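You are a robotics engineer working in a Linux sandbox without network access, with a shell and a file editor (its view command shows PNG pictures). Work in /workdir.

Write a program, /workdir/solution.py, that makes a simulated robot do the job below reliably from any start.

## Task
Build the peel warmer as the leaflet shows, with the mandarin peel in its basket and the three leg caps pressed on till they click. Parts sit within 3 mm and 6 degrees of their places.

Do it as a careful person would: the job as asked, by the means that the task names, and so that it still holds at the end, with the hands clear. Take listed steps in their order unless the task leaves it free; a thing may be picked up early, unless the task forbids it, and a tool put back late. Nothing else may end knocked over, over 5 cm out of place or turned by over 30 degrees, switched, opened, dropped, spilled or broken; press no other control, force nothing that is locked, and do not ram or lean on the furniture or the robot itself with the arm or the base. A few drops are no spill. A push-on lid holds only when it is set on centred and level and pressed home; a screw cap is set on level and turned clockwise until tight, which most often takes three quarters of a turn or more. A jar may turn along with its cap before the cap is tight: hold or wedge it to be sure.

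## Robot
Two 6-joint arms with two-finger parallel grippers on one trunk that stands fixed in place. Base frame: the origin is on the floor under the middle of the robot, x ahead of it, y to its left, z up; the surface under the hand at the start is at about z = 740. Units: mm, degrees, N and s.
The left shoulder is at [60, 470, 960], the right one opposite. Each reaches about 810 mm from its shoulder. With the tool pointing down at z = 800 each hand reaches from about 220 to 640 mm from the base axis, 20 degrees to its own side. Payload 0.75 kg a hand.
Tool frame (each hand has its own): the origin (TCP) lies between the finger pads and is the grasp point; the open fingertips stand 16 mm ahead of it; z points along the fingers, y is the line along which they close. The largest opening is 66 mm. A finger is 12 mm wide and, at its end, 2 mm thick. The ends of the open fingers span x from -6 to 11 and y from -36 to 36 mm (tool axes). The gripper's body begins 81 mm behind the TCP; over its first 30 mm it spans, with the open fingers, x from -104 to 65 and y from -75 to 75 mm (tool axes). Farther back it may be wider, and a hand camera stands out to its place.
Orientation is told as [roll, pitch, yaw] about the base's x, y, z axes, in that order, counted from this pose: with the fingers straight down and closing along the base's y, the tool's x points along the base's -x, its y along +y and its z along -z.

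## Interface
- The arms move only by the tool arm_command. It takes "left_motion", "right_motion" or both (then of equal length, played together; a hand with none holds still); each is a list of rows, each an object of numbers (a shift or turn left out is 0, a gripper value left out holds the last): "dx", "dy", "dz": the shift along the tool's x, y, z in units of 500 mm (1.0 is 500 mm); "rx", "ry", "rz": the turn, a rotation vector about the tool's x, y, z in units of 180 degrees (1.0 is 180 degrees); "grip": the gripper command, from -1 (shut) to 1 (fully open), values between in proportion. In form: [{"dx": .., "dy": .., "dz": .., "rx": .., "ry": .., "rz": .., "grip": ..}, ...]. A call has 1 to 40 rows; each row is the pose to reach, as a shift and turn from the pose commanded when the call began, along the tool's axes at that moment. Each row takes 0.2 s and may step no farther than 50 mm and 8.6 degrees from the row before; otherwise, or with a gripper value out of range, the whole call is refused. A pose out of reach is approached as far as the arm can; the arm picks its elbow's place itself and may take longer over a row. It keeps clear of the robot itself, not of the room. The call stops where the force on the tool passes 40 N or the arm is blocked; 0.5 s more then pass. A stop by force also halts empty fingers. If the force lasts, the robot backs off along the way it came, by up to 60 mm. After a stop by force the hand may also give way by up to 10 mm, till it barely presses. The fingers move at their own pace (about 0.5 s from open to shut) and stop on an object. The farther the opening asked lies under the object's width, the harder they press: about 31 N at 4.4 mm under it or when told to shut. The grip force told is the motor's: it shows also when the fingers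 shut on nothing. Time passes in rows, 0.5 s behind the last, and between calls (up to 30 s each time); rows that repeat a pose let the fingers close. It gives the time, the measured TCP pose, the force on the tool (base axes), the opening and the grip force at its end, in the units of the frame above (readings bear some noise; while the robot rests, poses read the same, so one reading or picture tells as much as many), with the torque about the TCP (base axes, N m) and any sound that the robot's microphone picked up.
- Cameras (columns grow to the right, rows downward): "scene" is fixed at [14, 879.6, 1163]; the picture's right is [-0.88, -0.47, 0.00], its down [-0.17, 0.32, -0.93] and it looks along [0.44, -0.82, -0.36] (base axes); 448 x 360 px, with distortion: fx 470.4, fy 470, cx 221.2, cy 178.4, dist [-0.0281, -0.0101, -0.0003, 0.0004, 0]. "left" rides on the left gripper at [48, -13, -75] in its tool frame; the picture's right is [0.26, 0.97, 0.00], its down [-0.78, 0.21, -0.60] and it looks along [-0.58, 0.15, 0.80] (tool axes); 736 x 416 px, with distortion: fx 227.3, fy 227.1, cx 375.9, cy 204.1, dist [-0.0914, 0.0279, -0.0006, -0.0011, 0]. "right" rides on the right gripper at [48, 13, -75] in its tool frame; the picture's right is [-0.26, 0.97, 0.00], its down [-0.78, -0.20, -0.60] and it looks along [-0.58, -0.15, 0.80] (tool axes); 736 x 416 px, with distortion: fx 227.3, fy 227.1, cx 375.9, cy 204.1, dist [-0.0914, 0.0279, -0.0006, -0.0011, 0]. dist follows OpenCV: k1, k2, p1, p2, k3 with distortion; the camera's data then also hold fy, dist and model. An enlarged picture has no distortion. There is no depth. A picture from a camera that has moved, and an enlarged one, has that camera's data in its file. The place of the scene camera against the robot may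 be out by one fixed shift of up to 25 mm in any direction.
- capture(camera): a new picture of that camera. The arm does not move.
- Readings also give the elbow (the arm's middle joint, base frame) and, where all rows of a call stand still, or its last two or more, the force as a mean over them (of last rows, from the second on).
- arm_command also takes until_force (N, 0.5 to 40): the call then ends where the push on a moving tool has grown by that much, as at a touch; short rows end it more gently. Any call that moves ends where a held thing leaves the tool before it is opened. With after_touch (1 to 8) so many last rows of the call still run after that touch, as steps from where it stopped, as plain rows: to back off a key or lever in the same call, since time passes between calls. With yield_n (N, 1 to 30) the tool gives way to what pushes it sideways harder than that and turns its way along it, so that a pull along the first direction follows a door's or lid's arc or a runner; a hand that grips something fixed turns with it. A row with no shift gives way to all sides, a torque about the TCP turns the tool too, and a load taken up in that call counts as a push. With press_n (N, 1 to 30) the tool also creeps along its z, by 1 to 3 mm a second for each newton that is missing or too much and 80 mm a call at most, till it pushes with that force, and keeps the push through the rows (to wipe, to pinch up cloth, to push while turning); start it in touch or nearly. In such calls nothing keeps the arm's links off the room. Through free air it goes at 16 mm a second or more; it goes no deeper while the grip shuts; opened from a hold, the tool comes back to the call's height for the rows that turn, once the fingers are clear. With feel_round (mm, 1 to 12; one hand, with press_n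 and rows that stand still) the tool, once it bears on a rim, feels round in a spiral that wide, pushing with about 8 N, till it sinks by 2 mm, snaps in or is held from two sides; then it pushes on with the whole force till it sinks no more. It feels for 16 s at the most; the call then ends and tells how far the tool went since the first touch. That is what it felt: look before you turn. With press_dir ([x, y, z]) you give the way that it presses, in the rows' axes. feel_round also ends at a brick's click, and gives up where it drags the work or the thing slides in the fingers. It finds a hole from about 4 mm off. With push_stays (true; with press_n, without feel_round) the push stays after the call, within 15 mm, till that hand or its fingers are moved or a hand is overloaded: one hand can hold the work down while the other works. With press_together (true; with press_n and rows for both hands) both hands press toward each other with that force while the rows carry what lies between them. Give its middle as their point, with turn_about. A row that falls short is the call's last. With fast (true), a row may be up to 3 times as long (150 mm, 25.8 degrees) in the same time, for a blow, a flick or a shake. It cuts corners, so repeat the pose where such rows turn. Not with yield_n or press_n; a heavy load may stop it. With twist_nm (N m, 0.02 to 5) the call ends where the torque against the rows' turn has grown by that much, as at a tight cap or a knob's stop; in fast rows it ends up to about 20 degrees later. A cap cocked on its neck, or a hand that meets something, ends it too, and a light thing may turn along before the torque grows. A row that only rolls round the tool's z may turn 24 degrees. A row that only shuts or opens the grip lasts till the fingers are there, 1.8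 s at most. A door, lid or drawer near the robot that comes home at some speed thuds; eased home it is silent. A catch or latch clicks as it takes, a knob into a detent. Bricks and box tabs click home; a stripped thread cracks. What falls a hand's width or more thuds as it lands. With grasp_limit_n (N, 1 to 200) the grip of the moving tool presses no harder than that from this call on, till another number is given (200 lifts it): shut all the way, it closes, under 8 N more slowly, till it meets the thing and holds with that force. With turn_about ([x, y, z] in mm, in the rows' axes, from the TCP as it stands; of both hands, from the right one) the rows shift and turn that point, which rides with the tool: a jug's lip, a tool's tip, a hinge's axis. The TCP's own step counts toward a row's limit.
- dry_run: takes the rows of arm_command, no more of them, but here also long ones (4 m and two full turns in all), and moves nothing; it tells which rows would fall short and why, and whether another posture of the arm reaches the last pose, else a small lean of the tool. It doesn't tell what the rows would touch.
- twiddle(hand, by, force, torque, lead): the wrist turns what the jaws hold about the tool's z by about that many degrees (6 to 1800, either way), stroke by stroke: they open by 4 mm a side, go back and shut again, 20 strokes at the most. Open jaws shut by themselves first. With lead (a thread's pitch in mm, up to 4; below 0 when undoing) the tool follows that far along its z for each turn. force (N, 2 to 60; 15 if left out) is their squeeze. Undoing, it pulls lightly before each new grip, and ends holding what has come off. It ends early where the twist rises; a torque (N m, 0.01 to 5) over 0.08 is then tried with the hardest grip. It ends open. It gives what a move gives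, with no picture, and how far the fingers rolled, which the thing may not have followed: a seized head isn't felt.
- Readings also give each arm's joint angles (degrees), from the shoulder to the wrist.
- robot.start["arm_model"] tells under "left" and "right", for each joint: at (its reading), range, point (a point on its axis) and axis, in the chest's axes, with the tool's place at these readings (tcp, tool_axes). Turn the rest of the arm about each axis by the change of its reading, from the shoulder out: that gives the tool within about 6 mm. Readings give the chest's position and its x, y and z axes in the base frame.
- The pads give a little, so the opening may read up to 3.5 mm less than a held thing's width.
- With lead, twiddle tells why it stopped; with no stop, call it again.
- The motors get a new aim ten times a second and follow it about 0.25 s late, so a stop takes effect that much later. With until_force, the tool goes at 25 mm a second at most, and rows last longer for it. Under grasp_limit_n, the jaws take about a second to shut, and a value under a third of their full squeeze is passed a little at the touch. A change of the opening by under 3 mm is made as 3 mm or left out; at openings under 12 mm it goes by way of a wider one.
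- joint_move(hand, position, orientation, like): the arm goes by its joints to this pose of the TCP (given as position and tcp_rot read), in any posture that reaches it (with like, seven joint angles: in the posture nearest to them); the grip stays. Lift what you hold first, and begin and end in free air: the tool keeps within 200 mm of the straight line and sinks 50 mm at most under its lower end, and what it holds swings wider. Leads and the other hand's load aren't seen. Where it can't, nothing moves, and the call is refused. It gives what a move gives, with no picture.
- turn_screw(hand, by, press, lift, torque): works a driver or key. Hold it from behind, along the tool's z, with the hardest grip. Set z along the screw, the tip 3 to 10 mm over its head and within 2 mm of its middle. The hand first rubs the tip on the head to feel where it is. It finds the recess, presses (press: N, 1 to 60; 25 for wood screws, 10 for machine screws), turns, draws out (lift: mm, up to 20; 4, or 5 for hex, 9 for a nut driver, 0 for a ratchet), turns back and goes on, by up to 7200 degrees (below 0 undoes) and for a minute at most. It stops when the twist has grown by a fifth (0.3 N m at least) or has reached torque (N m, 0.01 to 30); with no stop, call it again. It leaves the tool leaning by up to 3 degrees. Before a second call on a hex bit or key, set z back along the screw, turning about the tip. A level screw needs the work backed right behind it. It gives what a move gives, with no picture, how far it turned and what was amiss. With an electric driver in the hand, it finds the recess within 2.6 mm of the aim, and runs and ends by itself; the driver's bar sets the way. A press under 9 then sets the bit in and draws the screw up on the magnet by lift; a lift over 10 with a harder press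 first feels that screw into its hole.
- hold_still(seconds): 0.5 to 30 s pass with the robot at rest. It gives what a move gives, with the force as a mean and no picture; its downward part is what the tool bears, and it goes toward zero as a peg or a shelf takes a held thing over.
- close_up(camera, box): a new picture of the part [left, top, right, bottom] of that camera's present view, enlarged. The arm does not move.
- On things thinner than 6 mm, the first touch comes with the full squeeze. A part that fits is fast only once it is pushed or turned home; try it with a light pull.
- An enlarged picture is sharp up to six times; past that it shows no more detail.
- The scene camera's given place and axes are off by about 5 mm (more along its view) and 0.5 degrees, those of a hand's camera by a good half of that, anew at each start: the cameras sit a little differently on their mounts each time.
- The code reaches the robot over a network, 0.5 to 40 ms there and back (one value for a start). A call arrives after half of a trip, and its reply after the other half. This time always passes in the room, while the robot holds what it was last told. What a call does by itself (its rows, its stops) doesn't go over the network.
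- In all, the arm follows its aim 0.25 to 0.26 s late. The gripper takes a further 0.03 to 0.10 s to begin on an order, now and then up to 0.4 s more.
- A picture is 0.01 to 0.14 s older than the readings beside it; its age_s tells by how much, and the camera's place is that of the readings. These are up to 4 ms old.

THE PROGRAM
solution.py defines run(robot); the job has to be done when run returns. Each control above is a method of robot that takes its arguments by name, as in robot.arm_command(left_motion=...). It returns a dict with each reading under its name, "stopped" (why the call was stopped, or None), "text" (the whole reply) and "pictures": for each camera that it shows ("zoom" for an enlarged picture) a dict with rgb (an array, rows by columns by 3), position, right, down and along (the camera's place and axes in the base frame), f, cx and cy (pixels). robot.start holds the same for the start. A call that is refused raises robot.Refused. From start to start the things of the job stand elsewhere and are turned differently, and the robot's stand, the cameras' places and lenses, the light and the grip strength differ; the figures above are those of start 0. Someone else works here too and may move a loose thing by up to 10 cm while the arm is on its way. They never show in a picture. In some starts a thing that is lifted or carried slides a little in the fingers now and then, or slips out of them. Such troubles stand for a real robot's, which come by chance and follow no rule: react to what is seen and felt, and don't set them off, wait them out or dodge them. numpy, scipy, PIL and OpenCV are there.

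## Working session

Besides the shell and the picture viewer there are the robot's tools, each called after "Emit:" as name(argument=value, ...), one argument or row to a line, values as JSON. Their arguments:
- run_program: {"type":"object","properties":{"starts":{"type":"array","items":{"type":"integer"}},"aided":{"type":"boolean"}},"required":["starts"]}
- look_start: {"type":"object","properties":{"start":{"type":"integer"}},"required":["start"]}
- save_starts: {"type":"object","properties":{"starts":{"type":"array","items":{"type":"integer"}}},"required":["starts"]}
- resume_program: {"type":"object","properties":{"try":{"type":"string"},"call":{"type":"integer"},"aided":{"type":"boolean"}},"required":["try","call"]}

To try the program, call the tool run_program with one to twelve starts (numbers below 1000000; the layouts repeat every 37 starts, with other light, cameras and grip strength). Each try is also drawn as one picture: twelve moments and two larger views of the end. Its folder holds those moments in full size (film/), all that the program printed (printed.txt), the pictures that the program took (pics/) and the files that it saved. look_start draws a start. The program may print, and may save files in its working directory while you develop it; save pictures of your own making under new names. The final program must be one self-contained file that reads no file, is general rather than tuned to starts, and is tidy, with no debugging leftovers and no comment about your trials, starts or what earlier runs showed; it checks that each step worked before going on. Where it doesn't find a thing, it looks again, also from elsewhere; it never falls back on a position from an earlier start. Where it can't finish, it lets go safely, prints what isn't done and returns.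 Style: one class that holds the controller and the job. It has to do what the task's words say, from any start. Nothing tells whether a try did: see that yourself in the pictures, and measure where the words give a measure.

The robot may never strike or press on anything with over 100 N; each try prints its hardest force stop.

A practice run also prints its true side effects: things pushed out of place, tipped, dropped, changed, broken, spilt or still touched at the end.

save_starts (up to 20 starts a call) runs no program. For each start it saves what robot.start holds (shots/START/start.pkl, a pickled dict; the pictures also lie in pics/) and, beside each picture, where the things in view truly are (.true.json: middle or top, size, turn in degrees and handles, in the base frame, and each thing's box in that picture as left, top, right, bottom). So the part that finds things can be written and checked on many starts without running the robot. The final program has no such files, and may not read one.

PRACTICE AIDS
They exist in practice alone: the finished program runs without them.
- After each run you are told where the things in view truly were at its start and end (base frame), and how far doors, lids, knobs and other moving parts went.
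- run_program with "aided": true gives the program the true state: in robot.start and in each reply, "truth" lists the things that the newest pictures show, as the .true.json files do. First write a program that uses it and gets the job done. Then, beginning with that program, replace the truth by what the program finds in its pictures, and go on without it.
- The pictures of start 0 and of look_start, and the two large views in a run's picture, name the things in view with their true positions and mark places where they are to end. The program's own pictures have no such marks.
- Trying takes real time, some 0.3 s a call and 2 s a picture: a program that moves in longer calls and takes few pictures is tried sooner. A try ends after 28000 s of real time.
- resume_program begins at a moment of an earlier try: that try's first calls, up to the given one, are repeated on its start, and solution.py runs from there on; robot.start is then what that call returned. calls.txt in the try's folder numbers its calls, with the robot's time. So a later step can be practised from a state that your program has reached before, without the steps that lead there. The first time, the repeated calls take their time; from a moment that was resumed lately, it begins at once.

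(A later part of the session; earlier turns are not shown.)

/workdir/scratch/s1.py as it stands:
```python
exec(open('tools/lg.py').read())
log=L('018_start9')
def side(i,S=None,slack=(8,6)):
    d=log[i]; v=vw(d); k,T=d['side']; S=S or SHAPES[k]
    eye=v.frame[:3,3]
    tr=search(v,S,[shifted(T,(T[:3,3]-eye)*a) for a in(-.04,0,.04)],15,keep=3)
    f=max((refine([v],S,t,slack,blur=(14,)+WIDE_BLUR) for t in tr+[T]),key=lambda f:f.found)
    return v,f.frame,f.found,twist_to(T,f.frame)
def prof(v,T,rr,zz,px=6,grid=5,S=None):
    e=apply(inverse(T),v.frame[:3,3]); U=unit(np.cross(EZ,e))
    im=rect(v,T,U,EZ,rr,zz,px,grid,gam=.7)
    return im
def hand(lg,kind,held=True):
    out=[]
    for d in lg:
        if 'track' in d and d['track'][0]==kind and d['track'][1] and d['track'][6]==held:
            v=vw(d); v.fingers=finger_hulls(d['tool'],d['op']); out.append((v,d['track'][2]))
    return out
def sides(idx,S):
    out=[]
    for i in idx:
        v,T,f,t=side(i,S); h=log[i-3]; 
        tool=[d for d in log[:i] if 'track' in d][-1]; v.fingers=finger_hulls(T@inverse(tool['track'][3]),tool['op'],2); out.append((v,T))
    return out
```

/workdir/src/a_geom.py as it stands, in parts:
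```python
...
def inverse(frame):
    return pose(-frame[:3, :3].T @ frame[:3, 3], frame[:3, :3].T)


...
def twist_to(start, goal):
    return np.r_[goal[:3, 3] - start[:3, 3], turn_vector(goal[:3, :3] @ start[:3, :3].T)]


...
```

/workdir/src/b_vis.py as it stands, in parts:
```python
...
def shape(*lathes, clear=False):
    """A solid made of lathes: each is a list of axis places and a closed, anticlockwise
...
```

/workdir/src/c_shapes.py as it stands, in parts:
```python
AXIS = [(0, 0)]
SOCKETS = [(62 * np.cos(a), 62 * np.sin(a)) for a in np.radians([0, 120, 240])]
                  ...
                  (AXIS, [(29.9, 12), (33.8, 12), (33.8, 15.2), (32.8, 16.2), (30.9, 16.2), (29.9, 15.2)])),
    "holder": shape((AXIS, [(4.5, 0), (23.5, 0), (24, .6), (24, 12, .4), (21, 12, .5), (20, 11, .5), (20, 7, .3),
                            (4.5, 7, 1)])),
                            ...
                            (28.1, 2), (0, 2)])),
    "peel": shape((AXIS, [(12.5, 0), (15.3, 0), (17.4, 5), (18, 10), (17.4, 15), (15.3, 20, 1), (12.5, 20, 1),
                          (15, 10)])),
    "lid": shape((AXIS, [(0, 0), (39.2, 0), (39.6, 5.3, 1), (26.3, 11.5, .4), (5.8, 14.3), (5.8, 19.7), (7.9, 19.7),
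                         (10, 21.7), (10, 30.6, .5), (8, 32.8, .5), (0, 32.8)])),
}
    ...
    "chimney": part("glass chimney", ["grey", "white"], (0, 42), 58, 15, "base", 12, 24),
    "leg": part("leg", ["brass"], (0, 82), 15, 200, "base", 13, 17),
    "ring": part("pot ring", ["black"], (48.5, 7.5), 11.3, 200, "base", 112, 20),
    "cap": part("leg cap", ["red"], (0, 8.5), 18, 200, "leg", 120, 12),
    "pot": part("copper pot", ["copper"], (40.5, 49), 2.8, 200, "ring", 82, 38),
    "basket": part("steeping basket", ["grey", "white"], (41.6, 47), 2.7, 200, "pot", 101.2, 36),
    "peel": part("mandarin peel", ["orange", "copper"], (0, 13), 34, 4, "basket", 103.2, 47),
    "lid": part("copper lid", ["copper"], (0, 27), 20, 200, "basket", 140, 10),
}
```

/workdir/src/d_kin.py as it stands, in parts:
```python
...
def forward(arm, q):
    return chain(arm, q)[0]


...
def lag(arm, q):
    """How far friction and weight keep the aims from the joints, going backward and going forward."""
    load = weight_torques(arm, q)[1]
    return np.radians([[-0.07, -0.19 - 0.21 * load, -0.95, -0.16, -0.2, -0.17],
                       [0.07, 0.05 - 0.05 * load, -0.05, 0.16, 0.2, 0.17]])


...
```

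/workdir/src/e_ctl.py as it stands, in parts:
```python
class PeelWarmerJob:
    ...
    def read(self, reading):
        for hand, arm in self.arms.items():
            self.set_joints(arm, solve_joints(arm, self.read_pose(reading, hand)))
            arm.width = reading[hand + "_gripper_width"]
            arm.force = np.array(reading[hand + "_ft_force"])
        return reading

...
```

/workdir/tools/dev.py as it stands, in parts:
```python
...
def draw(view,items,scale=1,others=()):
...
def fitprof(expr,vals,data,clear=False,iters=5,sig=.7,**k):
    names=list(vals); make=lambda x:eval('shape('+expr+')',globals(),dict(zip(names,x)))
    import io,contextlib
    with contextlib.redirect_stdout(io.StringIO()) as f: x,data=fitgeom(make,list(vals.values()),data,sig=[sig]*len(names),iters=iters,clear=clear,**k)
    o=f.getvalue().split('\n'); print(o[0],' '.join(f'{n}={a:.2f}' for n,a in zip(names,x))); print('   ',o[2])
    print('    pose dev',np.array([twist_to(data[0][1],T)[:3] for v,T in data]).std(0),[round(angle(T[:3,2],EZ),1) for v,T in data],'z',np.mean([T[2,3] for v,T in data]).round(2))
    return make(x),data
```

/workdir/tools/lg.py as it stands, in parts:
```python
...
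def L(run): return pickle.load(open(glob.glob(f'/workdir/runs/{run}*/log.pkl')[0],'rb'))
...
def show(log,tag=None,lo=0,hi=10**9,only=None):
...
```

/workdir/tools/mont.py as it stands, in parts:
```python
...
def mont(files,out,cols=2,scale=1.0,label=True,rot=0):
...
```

View /workdir/scratch/o.png

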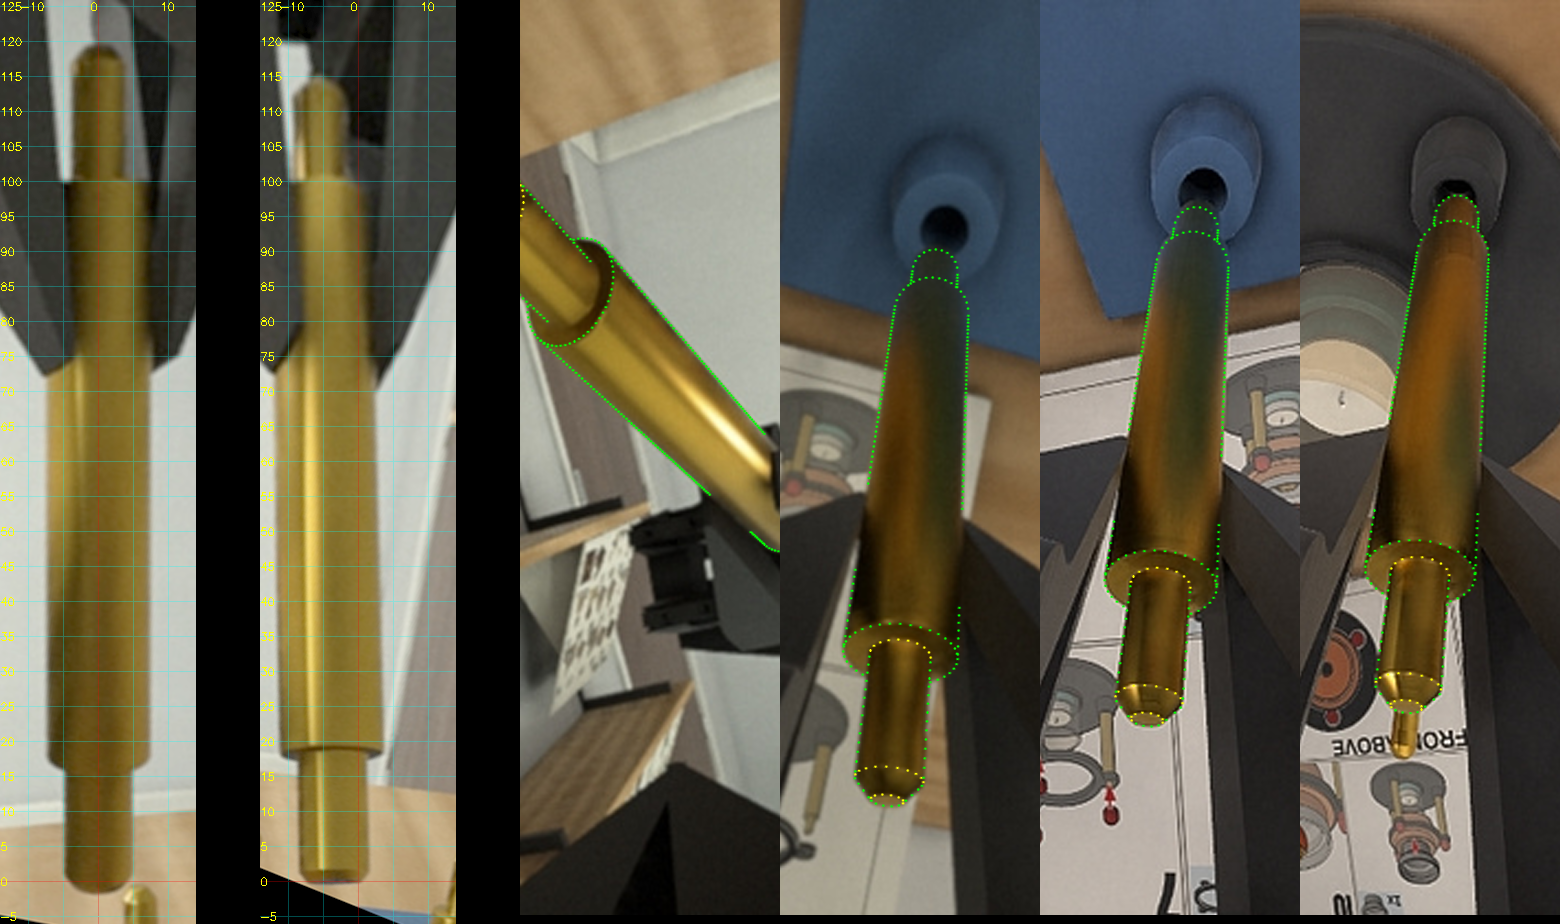

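```bash
cd /workdir && python3 -c "
exec(open('scratch/s1.py').read())
import io,contextlib
def go(kind,idx,ex,vals,rr,zz,px):
    S=eval('shape('+ex+')',globals(),vals)
    D=sides(idx,S); H=hand(log,kind,False)
    with contextlib.redirect_stdout(io.StringIO()) as f: S,D2=fitprof(ex,vals,D*2+H,iters=8,blur=(3,2,1.3,1))
    print(kind,*f.getvalue().split('\n')[:2])
    return [np.ascontiguousarray(draw(v,[(S,T)],1.3)[::-1,::-1][:,220:-220]) for v,T in D2[:3]]
ims=go('cap',(219,223,227),'(AXIS,[(a,b,.7),(c,0,.5),(d,0,.3),(9,e,.3),(9,f,.5),(g,h,.5),(i,j,.5),(0,j),(0,13),(a,13)])',dict(a=4.1,b=1,c=5.1,d=7.65,e=2.3,f=10.5,g=7.1,h=14.7,i=3,j=17.85),0,0,0)
ims+=go('lid',(267,271,275),'(AXIS,[(0,0),(a,0,.5),(39.6,b,.5),(39.6,c,1),(d,e,.4),(5.8,14.3),(5.8,19.7),(7.9,19.7),(10,21.7),(10,30.6,.5),(8,f,.5),(0,f)])',dict(a=38,b=1.5,c=5.3,d=26.3,e=11.5,f=32.8),0,0,0)
ims+=go('basket',(315,319,323),'(AXIS,[(0,0),(a,0,.5),(b,c,.5),(b,d,.5),(e,f,.5),(e,g,.5),(h,g,.5),(43,i,.5),(43,j,1),(40.3,j,1),(40.3,38.8,.3),(35.1,38.8,.7),(35.1,31,.7),(28.1,24,.7),(28.1,2),(0,2)])',dict(a=28.5,b=30.1,c=1.5,d=22.4,e=37.1,f=29.4,g=36.3,h=42.3,i=37,j=49),0,0,0)
mont(ims,'scratch/o.png',3,scale=.85)
"
```

```text
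cap found [0.54 0.59 0.66 0.54 0.59 0.66 0.83 0.81] a=4.30 b=0.49 c=5.26 d=7.89 e=2.07 f=10.27 g=7.00 h=14.41 i=3.01 j=17.43     sd [0.08 0.14 0.13 0.1  0.13 0.19 0.1  0.22 0.13 0.26]
lid found [0.66 0.77 0.78 0.66 0.77 0.78 0.78 0.76] a=38.73 b=1.14 c=5.76 d=26.22 e=11.79 f=33.06     sd [0.14 0.15 0.13 0.18 0.18 0.26]
basket found [0.65 0.75 0.69 0.65 0.75 0.69 0.76 0.74] a=28.92 b=30.34 c=2.57 d=23.84 e=38.29 f=30.83 g=36.17 h=42.90 i=36.27 j=48.90     sd [0.17 0.11 0.19 0.22 0.13 0.19 0.17 0.16 0.19 0.17]
```

View /workdir/scratch/o.png

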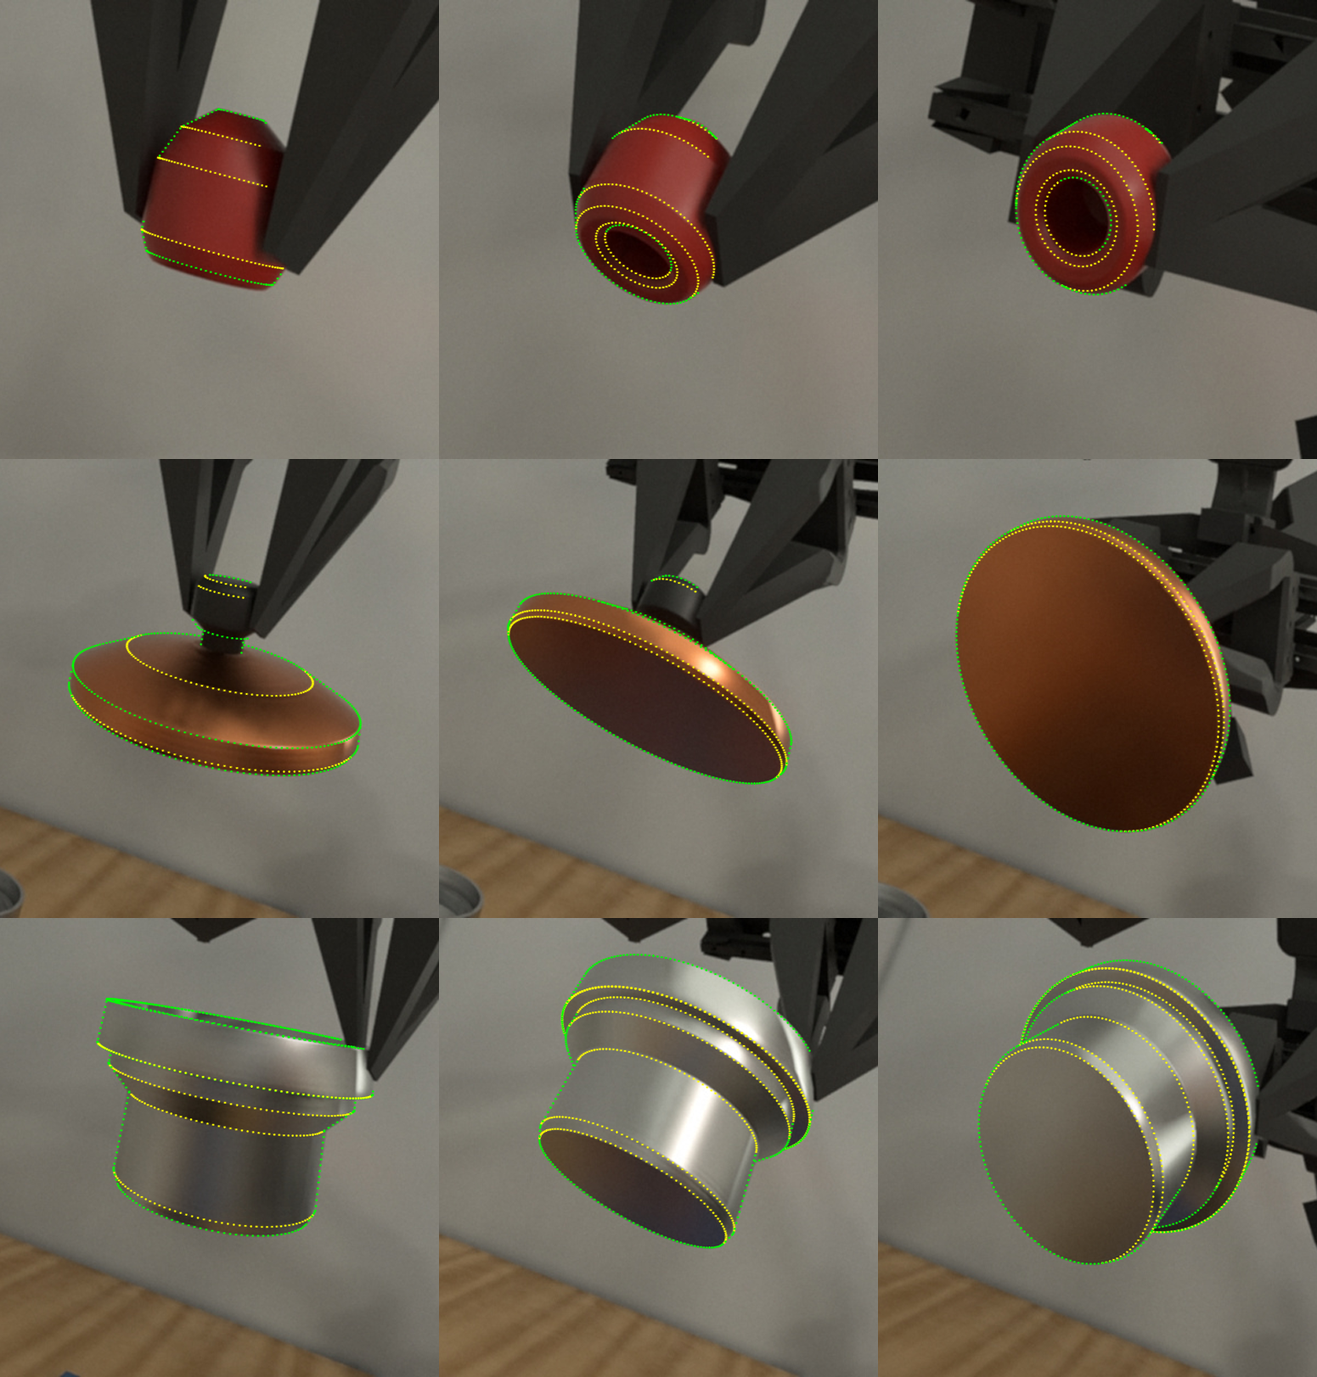

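```bash
cd /workdir && cat >> scratch/s1.py <<'E'
import io,contextlib
def go(kind,idx,ex,vals,extra=()):
    S=eval('shape('+ex+')',globals(),vals)
    D=sides(idx,S); H=hand(log,kind,False)+list(extra)
    with contextlib.redirect_stdout(io.StringIO()) as f: S,D2=fitprof(ex,vals,D*2+H,iters=8,blur=(3,2,1.3,1))
    print(kind,*f.getvalue().split('\n')[:2])
    return [np.ascontiguousarray(draw(v,[(S,T)],1.3)[::-1,::-1][:,220:-220]) for v,T in D2[:3]]
E
python3 -c "
exec(open('scratch/s1.py').read())
go('cap',(219,223,227),'(AXIS,[(a,b,.7),(c,0,.5),(d,0,.3),(9,e,.3),(9,f,.5),(g,h,.5),(i,18,.5),(0,18),(0,13),(a,13)])',dict(a=4.3,b=1,c=5.3,d=7.65,e=2.3,f=10.8,g=7.1,h=15,i=3))
ims=go('pot',(367,371,375),'(AXIS,[(0,0),(a,0,.5),(b,c,.5),(b,d,.5),(50,d,.5),(50,e,.7),(b,e,.3),(b,f,1),(g,f,1),(g,2.3,.4),(0,2.3)])',dict(a=38,b=41.9,c=4,d=38,e=40.4,f=55.5,g=39.15))
ims+=go('ring',(166,170,174),'(AXIS,[(a,.9,.3),(b,0,.5),(c,0,.5),(c,8,.5),(d,8,.3),(a,7.1,.3)]),(SOCKETS,[(e,f,.5),(g,0,.5),(h,0,.3),(h,8,.3),(i,8,.8),(e,7.5)])',dict(a=42.9,b=43.8,c=54.2,d=43.8,e=4.6,f=1,g=5.6,h=10.7,i=4.9))
ims+=go('holder',(419,423,427),'(AXIS,[(a,b,.5),(c,0,.5),(23.5,0,.3),(24,.6),(24,12,.4),(21,12,.5),(20,11,.5),(20,7,.3),(a,7,1)])',dict(a=4.5,b=1,c=5.5))
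mont(ims,'scratch/o.png',3,scale=.85)
"
```

```text
cap found [0.66 0.68 0.73 0.66 0.68 0.73 0.85 0.83] a=4.16 b=1.01 c=5.15 d=6.96 e=2.87 f=10.99 g=7.01 h=15.05 i=2.97     sd [0.08 0.16 0.1  0.1  0.13 0.15 0.1  0.15 0.13]
pot found [0.69 0.66 0.63 0.69 0.66 0.63 0.7  0.66] a=36.69 b=41.91 c=4.15 d=38.25 e=40.86 f=56.02 g=39.11     sd [0.18 0.09 0.18 0.19 0.23 0.26 0.15]
ring found [0.63 0.67 0.67 0.63 0.67 0.67 0.6  0.6 ] a=43.25 b=42.95 c=54.13 d=44.04 e=4.79 f=1.36 g=5.89 h=10.64 i=4.86     sd [0.19 0.17 0.16 0.26 0.32 0.47 0.34 0.15 0.31]
holder found [0.71 0.74 0.73 0.71 0.74 0.73 0.76 0.75] a=4.53 b=1.35 c=5.59     sd [0.1  0.26 0.15]
```

View /workdir/scratch/o.png

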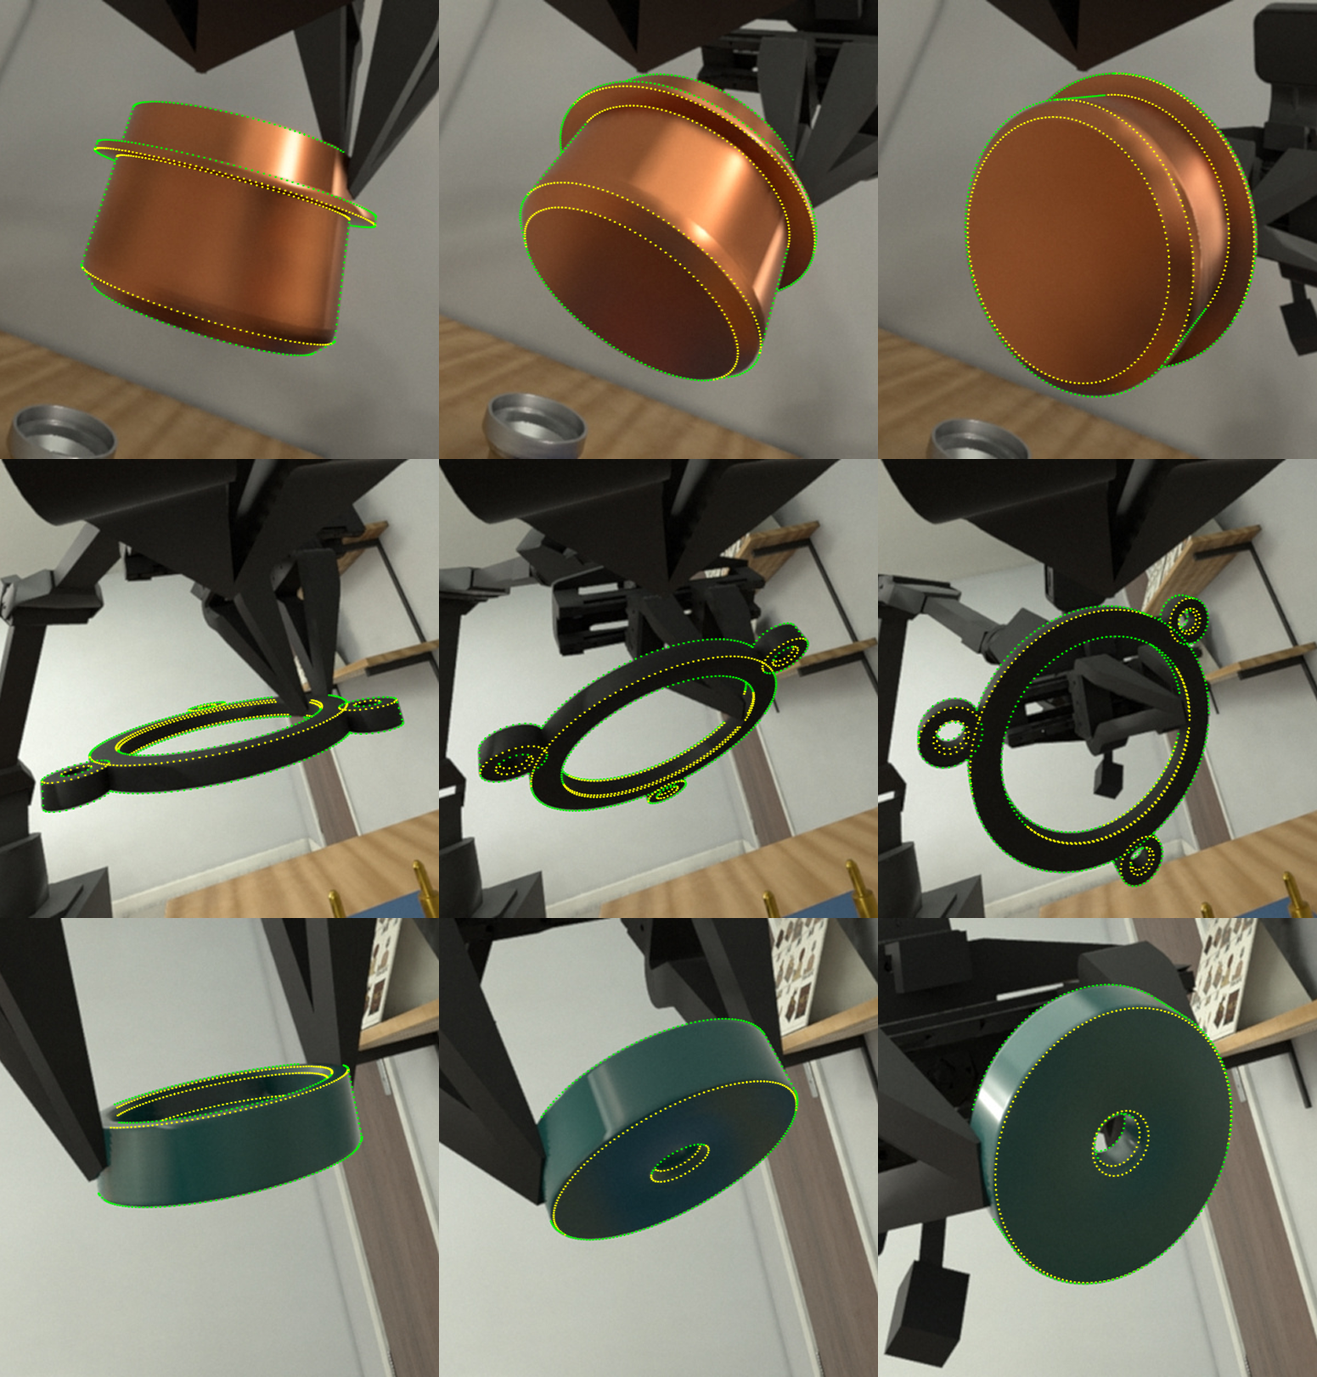

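```bash
cd /workdir && python3 - <<'E'
s=open('src/c_shapes.py').read()
a=s.index('    "holder": shape'); b=s.index('    "peel": shape')
s=s[:a]+'''    "holder": shape((AXIS, [(4.5, 1.3), (5.6, 0, .5), (23.5, 0), (24, .6), (24, 12, .4), (21, 12, .5), (20, 11, .5),
                            (20, 7, .3), (4.5, 7, 1)])),
    "tealight": shape((AXIS, [(0, 0), (18, 0), (19, 1), (19, 15.2), (18.75, 16, 1), (0, 16)])),
    "chimney": shape((AXIS, [(25.9, 0, 1), (29, 0, 1), (29, 52.1, 1), (25.9, 52.1, 1)]), clear=True),
    "leg": shape((AXIS, [(0, 0), (3.8, 0, .5), (4.9, 1.4, .5), (4.9, 18), (7.5, 18, .7), (7.5, 99.8, 1), (4, 99.8, .5),
                         (4, 116.6, .7), (1.9, 119, .7), (0, 119)])),
    "stand": shape((AXIS, [(5.1, 0), (13.5, 0), (11, 18, .5), (5.1, 18, .5)])),
    "ring": shape((AXIS, [(43.1, 0, .3), (54.15, 0), (54.15, 8, .5), (44, 8, .3), (43.1, 7.1, .3)]),
                  (SOCKETS, [(4.8, 1.3), (5.9, 0), (10.65, 0), (10.65, 8, .3), (4.8, 8, .8)])),
    "cap": shape((AXIS, [(4.15, 1, .7), (5.15, 0, .5), (7, 0, .3), (9, 2.9, .3), (9, 11, .5), (7, 15, .5), (3, 18, .5),
                         (0, 18), (0, 13), (4.15, 13)])),
    "pot": shape((AXIS, [(0, 0), (36.8, 0), (41.9, 4.1), (41.9, 38.2), (50, 38.2, .3), (50, 40.8, .7), (41.9, 40.8, .3),
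                         (41.9, 56, 1), (39.1, 56, 1), (39.1, 2.7, .4), (0, 2.7)])),
    "basket": shape((AXIS, [(0, 0), (28.9, 0), (30.3, 2.5), (30.3, 23.8), (38.3, 30.8), (38.3, 36.2), (43, 36.2),
                            (43, 49, 1), (40.3, 49, 1), (40.3, 38.8, .3), (35.1, 38.8, .7), (35.1, 31, .7),
                            (28.1, 24, .7), (28.1, 2), (0, 2)])),
'''+s[b:]
s=s.replace('''[(0, 0), (39.2, 0), (39.6, 5.3, 1), (26.3, 11.5, .4), (5.8, 14.3), (5.8, 19.7), (7.9, 19.7),
                         (10, 21.7), (10, 30.6, .5), (8, 32.8, .5), (0, 32.8)]''','''[(0, 0), (38.7, 0), (39.6, 1.1), (39.6, 5.7, 1), (26.2, 11.8, .4), (5.8, 14.6), (5.8, 20),
                         (7.9, 20), (10, 22), (10, 30.9, .5), (8, 33, .5), (0, 33)]''')
s=s.replace('"base", 13, 17)','"base", 12, 18)').replace('"ring", 82, 38)','"ring", 81.8, 38)').replace('"pot", 101.2, 36)','"pot", 101.6, 36)').replace('103.2, 47','103.6, 47').replace('"basket", 140, 10)','"basket", 140.4, 10)').replace('"base", 112, 20)','"base", 112, 19)').replace('"leg", 120, 12)','"leg", 120, 11)')
open('src/c_shapes.py','w').write(s)
E
python3 -c "
exec(open('tools/lg.py').read())
log=L('016_start22'); 
show(log,'holder')
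" | cut -c1-170 | head -70
```

```text
133 163 arm_c inspect/survey/travel at[291.5 -470.8 1030.5] w0.0 F[3.3 0.3 1.8]
134 165 arm_c inspect/survey/travel at[251.7 443.1 945.8] w0.0 F[4.2 1.0 3.6]
135 0 captu inspect/survey
136 0 close inspect rec holder [328.6 431.2 749.4] tilt0 f0.79
137 168 arm_c pick/grip_at at[251.4 443.1 945.3] w61.8 F[2.8 -0.1 2.2]
138 172 arm_c pick/grip_at/travel at[330.5 452.1 816.4] w61.8 F[-4.9 -0.4 2.1]
139 0 close pick/grip_at/track holder True [328.5 431.2 749.2] ax[0.0 -0.0] f0.82 n382
140 174 arm_c pick/grip_at/slide at[331.1 441.1 783.2] w61.8 F[1.9 1.1 3.6]
141 0 close pick/grip_at/track holder True [328.3 431.3 749.0] ax[0.1 -0.0] f0.82 n396
142 175 arm_c pick/grip_at/steer miss[-0.5 -1.8 0.3] tz773.1 F[2.5 0.2 3.9]
143 176 arm_c pick/grip_at/steer miss[-0.5 -0.1 0.5] tz765.6 F[1.5 0.3 2.8]
144 177 arm_c pick/grip_at/steer miss[-0.8 -0.1 -0.5] tz760.9 F[0.8 1.3 2.6]
145 178 arm_c grip_at/settle/steer miss[-0.7 -0.3 -0.4] tz759.0 F[0.9 1.0 1.8]
146 181 arm_c pick/grip_at at[327.1 431.6 758.1] w47.3 F[0.0 2.1 7.1]
147 183 arm_c pick/slide at[329.6 431.7 793.9] w47.3 F[0.0 0.1 -4.2]
148 0 close pick/track holder True [329.8 432.0 785.1] ax[0.1 -0.2] f0.74 n371 grip[1.6 0.1 19.6] gax[-19.4 0.1 -53.9]
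149 184 arm_c recover at[330.1 431.5 794.2] w57.3 F[1.3 -0.6 -3.4]
150 186 arm_c recover/slide at[331.0 452.3 851.4] w57.3 F[-0.4 -0.8 -4.9]
151 187 joint recover
152 189 arm_c inspect/survey at[331.3 452.4 851.7] w0.0 F[-0.2 0.5 -1.8]
153 192 arm_c inspect/survey/travel at[252.4 440.9 1035.9] w0.0 F[-0.2 -0.8 -4.0]
154 0 captu inspect/survey
155 0 close inspect/survey rec holder [330.7 431.5 749.1] tilt0 f0.76
156 195 arm_c inspect/survey/travel at[253.6 443.5 946.8] w0.0 F[2.9 -0.8 2.6]
157 0 captu inspect/survey
158 0 close inspect rec holder [330.2 431.3 749.4] tilt0 f0.78
159 198 arm_c pick/grip_at at[253.3 443.5 946.3] w61.7 F[3.6 -0.9 3.0]
160 202 arm_c pick/grip_at/travel at[331.9 452.6 816.0] w61.7 F[-4.5 -1.2 1.1]
161 0 close pick/grip_at/track holder True [329.9 431.5 749.3] ax[0.1 -0.0] f0.81 n382
162 204 arm_c pick/grip_at/slide at[330.3 440.6 783.5] w61.7 F[-1.3 0.9 1.8]
163 0 close pick/grip_at/track holder True [329.7 431.6 749.1] ax[0.1 -0.1] f0.82 n396
164 205 arm_c pick/grip_at/steer miss[1.1 -0.3 0.8] tz773.2 F[0.3 0.9 2.4]
165 206 arm_c pick/grip_at/steer miss[0.5 -0.2 0.0] tz765.6 F[2.4 0.9 3.7]
166 207 arm_c pick/grip_at/steer miss[-1.0 -0.1 -1.1] tz760.9 F[0.6 1.2 3.5]
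167 208 arm_c grip_at/settle/steer miss[0.5 -0.2 0.7] tz759.1 F[1.6 0.9 2.0]
168 209 arm_c grip_at/settle/steer miss[0.0 -0.3 0.4] tz759.1 F[1.7 0.4 2.6]
169 212 arm_c pick/grip_at at[329.8 431.1 758.3] w47.3 F[0.7 -0.7 3.0]
170 214 arm_c pick/slide STOP stopped in row 7 (left hand): the held thing left the tool; 
171 215 arm_c recover at[332.3 432.6 794.1] w27.5 F[-0.3 0.1 -0.9]
172 217 arm_c recover/slide at[334.0 452.3 853.5] w27.5 F[-0.4 -0.7 -5.5]
173 217 joint recover
174 219 arm_c inspect/survey at[334.5 452.8 853.8] w0.0 F[0.0 0.1 0.7]
175 223 arm_c inspect/survey/travel at[255.2 441.3 1036.5] w0.0 F[0.1 0.4 -4.0]
176 0 captu inspect/survey
177 0 close inspect/survey rec holder [333.2 432.2 748.6] tilt0 f0.75
178 225 arm_c inspect/survey/travel at[256.4 444.4 946.2] w0.0 F[4.2 -1.9 1.8]
179 0 captu inspect/survey
180 0 close inspect rec holder [332.5 432.0 749.4] tilt0 f0.78
181 228 arm_c pick/grip_at at[256.1 444.7 946.6] w61.8 F[4.7 -0.3 2.1]
182 232 arm_c pick/grip_at/travel at[334.3 452.8 816.5] w61.8 F[-4.6 -1.5 1.0]
183 0 close pick/grip_at/track holder True [332.4 432.1 749.2] ax[0.1 -0.0] f0.83 n382
184 234 arm_c pick/grip_at/slide at[334.0 441.4 783.4] w61.8 F[1.3 1.4 3.2]
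185 0 close pick/grip_at/track holder True [332.1 432.4 748.9] ax[0.2 -0.1] f0.82 n395
186 235 arm_c pick/grip_at/steer miss[0.3 -1.7 0.3] tz773.0 F[1.2 0.9 3.2]
187 236 arm_c pick/grip_at/steer miss[0.5 0.4 0.1] tz765.5 F[1.6 0.9 3.1]
188 237 arm_c pick/grip_at/steer miss[0.4 0.0 0.1] tz760.8 F[1.5 0.2 3.6]
189 238 arm_c grip_at/settle/steer miss[-0.9 -0.5 0.2] tz758.9 F[2.4 1.3 2.8]
190 239 arm_c grip_at/settle/steer miss[-0.7 0.1 -1.1] tz758.9 F[1.2 -0.3 2.3]
191 240 arm_c grip_at/settle/steer miss[0.7 -0.8 -0.6] tz758.9 F[2.4 -0.8 0.8]
192 241 arm_c grip_at/settle/steer miss[-2.1 -0.4 -0.1] tz758.9 F[-0.6 -0.5 1.1]
193 242 arm_c grip_at/settle/steer miss[0.8 0.3 -0.0] tz758.9 F[2.0 0.8 2.0]
194 244 arm_c pick/grip_at at[332.3 432.4 758.8] w47.3 F[1.7 0.3 -0.3]
195 246 arm_c pick/slide at[334.0 432.6 794.2] w47.3 F[-0.9 -0.4 -6.0]
196 0 close pick/track holder True [334.1 432.4 784.5] ax[-0.0 0.2] f0.75 n371 grip[1.6 -0.0 20.2] gax[-20.1 0.5 -53.7]
197 254 arm_c put_on/travel at[472.6 4.8 792.3] w47.3 F[2.1 -2.2 2.4]
198 0 close put_on/track holder True [473.6 4.3 782.5] ax[-0.0 0.1] f0.71 n374 grip[1.7 -0.0 20.2] gax[-20.1 0.5 -53.6]
199 0 close put_on/track base True [475.4 4.3 739.9] ax[0.0 -0.1] f0.74 n247
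200 255 arm_c put_on/steer miss[-2.6 3.5 -5.2] tz769.9 F[-7.8 8.8 1.3]
201 256 arm_c put_on/settle/steer miss[2.3 -1.7 1.2] tz769.9 F[-7.1 8.7 0.8]
202 257 arm_c put_on/settle/steer miss[1.8 -1.4 1.8] tz769.9 F[-4.5 5.6 0.7]
```

```bash
cd /workdir && python3 -c "
exec(open('tools/lg.py').read())
log=L('016_start22'); 
arm=Record(shoulder=np.array([60,470,960.]),links=np.array([308,302,200.]))
for i in list(range(197,215))+list(range(441,458)):
    d=log[i]
    if 'aims' not in d: continue
    D=np.degrees; a0=d['aims'][0]
    print(i,'daim',D(d['aim']-a0)[:5],'dq',D(d['q']-d['q0'])[:5],'aim-q',D(d['aim']-d['q'])[:5], d['steer'][0].round(1) if 'steer' in d else '')
print(np.degrees(lag(arm,d['q'])))
"

```

```text
197 daim [-56.41  42.43 -77.48  36.88   9.04] dq [-56.65  41.13 -77.2   36.36   8.57] aim-q [ 0.08 -0.13 -0.79  0.3   0.47] 
200 daim [ 0.    1.33  0.    0.54 -1.44] dq [-0.01  1.83 -0.25  0.65 -0.35] aim-q [ 0.06 -0.6  -0.71  0.2  -0.56] [-2.6  3.5 -5.2]
201 daim [-0.03  0.   -1.42  0.    0.  ] dq [ 0.   -0.05 -0.85  0.15 -0.61] aim-q [ 0.03 -0.55 -1.28  0.05  0.05] [ 2.3 -1.7  1.2]
202 daim [-0.06  0.03  0.    0.    1.02] dq [ 0.01  0.1  -0.42 -0.13  0.71] aim-q [-0.04 -0.62 -0.86  0.18  0.35] [ 1.8 -1.4  1.8]
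203 daim [-0.05  0.11  0.    0.    0.5 ] dq [-0.03  0.04 -0.07  0.05  0.86] aim-q [-0.06 -0.55 -0.79  0.12 -0.01] [-0.   0.8  0.8]
206 daim [-0.05  0.92  0.    0.   -1.49] dq [-0.01  0.95 -0.56  0.05 -1.13] aim-q [-0.15 -0.34 -0.72  0.1  -0.15] [ 2.1 -1.7  3. ]
207 daim [-0.05  0.21  0.    0.    0.81] dq [-0.02  0.35 -0.09  0.02  0.26] aim-q [-0.18 -0.47 -0.62  0.08  0.4 ] [ 1.  -0.6 -0.5]
208 daim [-0.04  0.   -0.17  0.    0.54] dq [-0.08  0.02 -0.01  0.03  0.51] aim-q [-0.15 -0.49 -0.78  0.05  0.44] [-0.7  0.4 -1.2]
211 daim [-0.01  0.13  0.    0.   -0.86] dq [-0.01  0.25 -0.42 -0.01  0.28] aim-q [-0.18 -0.47 -0.68  0.09 -0.52] [-0.7  0.9  0.2]
212 daim [-0.    0.06  0.    0.   -0.38] dq [-0.02  0.15  0.02 -0.09 -0.6 ] aim-q [-0.16 -0.56 -0.69  0.18 -0.3 ] [-0.1 -0.7 -0.9]
213 daim [ 0.    0.   -0.13  0.17  0.57] dq [-0.02  0.05 -0.17  0.35  0.38] aim-q [-0.14 -0.61 -0.65  0.   -0.11] [ 0.1  0.2 -0.8]
214 daim [-0.01  0.42  0.    0.   -0.72] dq [ 0.02  0.35 -0.24 -0.4  -0.16] aim-q [-0.16 -0.54 -0.41  0.4  -0.67] [-0.2 -1.   1.8]
441 daim [-16.35  -4.26   5.01   2.75   0.06] dq [-16.41  -4.41   4.94   2.4   -0.26] aim-q [ 0.19 -2.06 -0.05  0.19 -0.21] 
444 daim [ 0.41  0.    2.99  0.   -4.58] dq [ 0.45  0.05  2.75  0.01 -4.12] aim-q [ 0.12 -2.02 -0.05  0.16 -0.54] [0.1 1.9 1. ]
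445 daim [ 0.    0.    0.25 -0.55 -0.59] dq [ 0.01 -0.07  0.49 -0.32 -0.87] aim-q [ 0.11 -1.95 -0.29 -0.07 -0.26] [-0.1  0.3 -0.2]
448 daim [ 0.    0.    1.72 -0.02 -2.78] dq [ 0.    0.08  1.18  0.14 -2.55] aim-q [ 0.09 -1.92 -0.02 -0.25 -0.4 ] [ 1.4 -1.5  3.2]
449 daim [ 0.    0.    0.5  -0.1  -0.27] dq [-0.   -0.04  0.49 -0.22 -0.23] aim-q [ 0.09 -1.88 -0.01 -0.14 -0.44] [-0.3  0.1  0.9]
452 daim [ 0.04  0.    0.28  0.   -0.69] dq [-0.03 -0.03  0.01 -0.06 -0.32] aim-q [ 0.15 -1.81  0.05 -0.09 -0.66] [-0.7 -0.6  2.8]
453 daim [ 0.1   0.    0.31  0.   -0.42] dq [ 0.1   0.01  0.07 -0.09 -0.09] aim-q [ 0.15 -1.82  0.3   0.   -0.98] [-0.3 -0.1  2.3]
454 daim [ 0.02  0.    0.22  0.   -0.3 ] dq [ 0.04 -0.03  0.72 -0.07 -1.1 ] aim-q [ 0.13 -1.79 -0.19  0.07 -0.17] [-0.  -0.3 -0.2]
455 daim [ 0.    3.82 -5.56 -0.04  5.78] dq [-0.02  2.45 -4.86  0.24  5.59] aim-q [ 0.15 -0.42 -0.89 -0.21  0.02] [0.4 1.4 2.1]
456 daim [ 0.    0.62 -0.35 -0.17  0.  ] dq [ 0.01  0.12 -0.14 -0.01 -0.18] aim-q [ 0.14  0.08 -1.1  -0.37  0.19] [ 1.3 -0.2  3.9]
457 daim [ 0.    0.51 -0.18 -0.17  0.  ] dq [ 0.13  0.41 -0.67 -0.31  0.11] aim-q [ 0.02  0.18 -0.61 -0.23  0.09] [ 2.7 -1.9  3.8]
[[-0.07 -2.1  -0.95 -0.16 -0.2  -0.17]
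 [ 0.07 -0.41 -0.05  0.16  0.2   0.17]]
```

```bash
cd /workdir && python3 -c "
exec(open('tools/lg.py').read())
R=[]
for run in ('016_start22','016_start9','018_start9'):
    log=L(run); prev={}
    for d in log:
        if 'aims' not in d: continue
        h=d['h']; D=np.degrees; a0=d['aims'][0]
        if 'steer' in d and 'lower' not in d['stack'] and 'let_go' not in d['stack'] and d['stack'][:2]!=['pick','steer']:
            R.append((D(d['aim']-a0),D(d['q']-d['q0']),D(a0-d['q0']),D(d['aim']-d['q']),prev[h]))
        prev[h]=d['way']
R=np.array(R); print(R.shape)
for k in range(6):
    da,dq,e0,e1,w=R[:,:,k].T
    for name,m in (('still',abs(da)<1e-6),('cont+',(da>1e-6)&(w>0)),('cont-',(da<-1e-6)&(w<0)),('rev+',(da>1e-6)&(w<0)),('rev-',(da<-1e-6)&(w>0))):
        if m.sum()>2: print(k,name,m.sum(),'|da| %.2f  dq-da %.2f sd %.2f   e0 %.2f sd %.2f e1 %.2f sd %.2f corr %.2f'%(np.median(abs(da[m])),(dq-da)[m].mean(),(dq-da)[m].std(),e0[m].mean(),e0[m].std(),e1[m].mean(),e1[m].std(),np.corrcoef(e0[m],e1[m])[0,1]))
"

```

```text
(264, 5, 6)
0 still 81 |da| 0.00  dq-da -0.00 sd 0.04   e0 0.01 sd 0.13 e1 0.01 sd 0.12 corr 0.96
0 cont+ 81 |da| 0.13  dq-da 0.00 sd 0.09   e0 0.14 sd 0.10 e1 0.14 sd 0.10 corr 0.58
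0 cont- 84 |da| 0.06  dq-da -0.01 sd 0.12   e0 -0.16 sd 0.13 e1 -0.15 sd 0.11 corr 0.53
0 rev+ 7 |da| 0.53  dq-da -0.24 sd 0.16   e0 -0.03 sd 0.15 e1 0.21 sd 0.04 corr -0.14
0 rev- 11 |da| 0.38  dq-da 0.28 sd 0.08   e0 0.07 sd 0.13 e1 -0.22 sd 0.11 corr 0.78
1 still 104 |da| 0.00  dq-da 0.03 sd 0.09   e0 -0.67 sd 0.46 e1 -0.70 sd 0.43 corr 0.98
1 cont+ 155 |da| 0.49  dq-da 0.05 sd 0.16   e0 -0.32 sd 0.20 e1 -0.36 sd 0.20 corr 0.67
1 cont- 3 |da| 0.09  dq-da 0.06 sd 0.04   e0 -1.80 sd 0.07 e1 -1.86 sd 0.03 corr 0.99
2 still 137 |da| 0.00  dq-da -0.07 sd 0.23   e0 -0.53 sd 0.45 e1 -0.47 sd 0.33 corr 0.87
2 cont+ 75 |da| 0.26  dq-da -0.07 sd 0.29   e0 -0.06 sd 0.35 e1 0.02 sd 0.29 corr 0.61
2 cont- 46 |da| 0.22  dq-da -0.07 sd 0.20   e0 -0.82 sd 0.25 e1 -0.75 sd 0.21 corr 0.64
2 rev- 6 |da| 1.40  dq-da 0.53 sd 0.23   e0 -0.49 sd 0.28 e1 -1.02 sd 0.27 corr 0.64
3 still 86 |da| 0.00  dq-da -0.00 sd 0.15   e0 0.03 sd 0.17 e1 0.04 sd 0.15 corr 0.56
3 cont+ 71 |da| 0.26  dq-da 0.02 sd 0.25   e0 0.19 sd 0.20 e1 0.17 sd 0.20 corr 0.21
3 cont- 81 |da| 0.30  dq-da -0.02 sd 0.25   e0 -0.22 sd 0.26 e1 -0.20 sd 0.25 corr 0.50
3 rev+ 14 |da| 0.65  dq-da -0.19 sd 0.21   e0 -0.02 sd 0.16 e1 0.17 sd 0.18 corr 0.19
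3 rev- 12 |da| 0.68  dq-da 0.18 sd 0.25   e0 -0.02 sd 0.14 e1 -0.20 sd 0.23 corr 0.18
4 still 38 |da| 0.00  dq-da 0.01 sd 0.25   e0 -0.06 sd 0.33 e1 -0.07 sd 0.29 corr 0.69
4 cont+ 28 |da| 0.27  dq-da 0.08 sd 0.28   e0 0.17 sd 0.31 e1 0.08 sd 0.25 corr 0.51
4 cont- 149 |da| 0.74  dq-da 0.07 sd 0.31   e0 -0.12 sd 0.29 e1 -0.19 sd 0.25 corr 0.37
4 rev+ 31 |da| 0.61  dq-da -0.32 sd 0.21   e0 -0.05 sd 0.21 e1 0.27 sd 0.26 corr 0.61
4 rev- 18 |da| 0.68  dq-da 0.45 sd 0.34   e0 0.33 sd 0.32 e1 -0.13 sd 0.25 corr 0.34
5 cont+ 80 |da| 0.23  dq-da 0.03 sd 0.31   e0 0.11 sd 0.28 e1 0.08 sd 0.27 corr 0.37
5 cont- 87 |da| 0.22  dq-da -0.06 sd 0.33   e0 -0.25 sd 0.27 e1 -0.18 sd 0.26 corr 0.21
5 rev+ 50 |da| 0.39  dq-da -0.18 sd 0.23   e0 -0.09 sd 0.23 e1 0.10 sd 0.21 corr 0.45
5 rev- 47 |da| 0.43  dq-da 0.22 sd 0.24   e0 0.04 sd 0.18 e1 -0.18 sd 0.20 corr 0.22
```

```bash
cd /workdir && python3 -c "
exec(open('tools/lg.py').read())
R=[];R2=[]
for run in ('016_start22','016_start9','018_start9'):
    log=L(run)
    for a,b,c in zip(log,log[1:],log[2:]):
        if 'steer' in a and 'cam' in b and a['h']==b['h']: R.append(np.degrees(b['q']-a['q']))
        if 'cam' in a and 'cam' in b and a['h']==b['h']: R2.append(np.degrees(b['q']-a['q']))
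R=np.array(R); print(R.shape,R.std(0)); print(R[:12]); R2=np.array(R2); print(R2.shape,R2.std(0))
log=L('016_start22'); d=log[444]; print({k:v for k,v in d.items() if k.startswith('left')}); print({k:v for k,v in log[446]['pictures']['zoom'].items() if k!='rgb'}); print(np.degrees(d['q']))
"

```

```text
(22, 6) [0.03 0.09 0.19 0.07 0.14 0.09]
[[ 0.04 -0.24  0.5  -0.02 -0.27  0.02]
 [ 0.05 -0.13  0.29 -0.03 -0.17  0.04]
 [ 0.01 -0.04  0.14  0.05 -0.02 -0.06]
 [ 0.   -0.18  0.45  0.07 -0.28 -0.07]
 [ 0.   -0.24  0.51  0.03 -0.25  0.02]
 [ 0.02 -0.16  0.37 -0.01 -0.12  0.05]
 [ 0.06 -0.09  0.29 -0.12 -0.13  0.19]
 [-0.01 -0.18  0.37  0.1  -0.11 -0.09]
 [ 0.03 -0.15  0.39  0.07 -0.17 -0.04]
 [-0.01 -0.11  0.34  0.04 -0.14 -0.05]
 [ 0.02 -0.11  0.26  0.02 -0.1   0.03]
 [ 0.01 -0.05  0.2   0.02 -0.14 -0.02]]
(214, 6) [0.01 0.01 0.03 0.01 0.03 0.01]
{'left_position': [444.3, 60.7, 874.2], 'left_tcp_rot': [-2.0, -20.8, -38.8], 'left_ft_force': [8.3, -10.0, -3.0], 'left_torque': [0.21, 0.09, -0.02], 'left_gripper_width': 13.8, 'left_gripper_force': 32.7, 'left_joint angles': [47.1, 33.3, 0.0, 79.8, -1.3, 46.1, 8.6], 'left_elbow': [206.0, 313.0, 1178.0], "left joints allow a turn about the tool's z of": [180.0, -160.0]}
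{'position': array([382. ,  98.2, 925.1]), 'right': array([ 0.43,  0.9 , -0.13]), 'down': array([ 0.54, -0.14,  0.83]), 'along': array([ 0.72, -0.42, -0.54]), 'f': 279.8, 'cx': 349.3, 'cy': 269.0, 'age_s': 0.039}
[-47.15  44.44  68.63   1.35  46.07  -8.74]
```

```bash
cd /workdir && python3 -c "
exec(open('tools/lg.py').read())
np.set_printoptions(precision=3)
for run in ('016_start22','016_start9','018_start9'):
  log=L(run)
  for h in ('left','right'):
    for kind in ('steer','drive'):
      R=[]
      for a,b in zip(log,log[1:]):
        if 'aims' in a and ('steer' in a)==(kind=='steer') and 'cam' in b and a['h']==b['h']==h:
            arm=Record(shoulder=np.array([60,470,960.]),links=np.array([308,302,200.]))
            t=twist_to(np.eye(4),inverse(forward(arm,a['q']))@forward(arm,b['q'])); R.append(np.r_[t[:3],np.degrees(t[3:])])
      if R: R=np.array(R); print(run,h,kind,len(R),'mean',R.mean(0),'sd',R.std(0))
np.set_printoptions(precision=6)
print({k:v for k,v in log[124].items() if k not in('pictures','things')}.keys(), {k:v for k,v in log[124]['pictures']['zoom'].items() if k!='rgb'})
"

```

```text
016_start22 left steer 12 mean [ 0.902  0.3    0.038 -0.022  0.04  -0.006] sd [0.196 0.206 0.175 0.037 0.036 0.023]
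016_start22 left drive 60 mean [ 0.69  -0.013  0.078  0.012  0.045 -0.002] sd [0.571 0.505 0.25  0.047 0.046 0.032]
016_start22 right drive 13 mean [-0.101  0.226 -0.022  0.065  0.014 -0.058] sd [0.184 0.129 0.131 0.047 0.041 0.029]
016_start9 left steer 10 mean [ 1.406  0.314 -0.043 -0.034 -0.01   0.025] sd [0.388 0.166 0.081 0.039 0.031 0.024]
016_start9 left drive 41 mean [ 1.171 -0.187 -0.022 -0.017  0.007  0.035] sd [0.737 0.716 0.343 0.05  0.033 0.033]
016_start9 right drive 10 mean [-0.146  0.177 -0.17   0.008  0.031  0.007] sd [0.196 0.256 0.19  0.036 0.059 0.041]
018_start9 left drive 47 mean [ 1.691  0.048 -0.629 -0.024  0.005  0.046] sd [0.632 0.326 0.583 0.044 0.036 0.023]
018_start9 right drive 54 mean [-0.191  0.255 -0.087  0.017  0.043 -0.005] sd [0.258 0.293 0.153 0.048 0.038 0.046]
dict_keys(['stopped', '1.85 times; it has an f, cx and cy of its own', 'call', 'args', 'tag', 'stack', 'text', 'h', 'cam', 'tool', 'q', 'op', 'table', 'held', 'side']) {'position': array([ 385.9, -164.5,  977.3]), 'right': array([-0.9663,  0.1319,  0.2209]), 'down': array([ 0.1315, -0.485 ,  0.8646]), 'along': array([0.2212, 0.8645, 0.4513]), 'f': 420.5, 'cx': 365.1, 'cy': 408.1, 'age_s': 0.101}
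```

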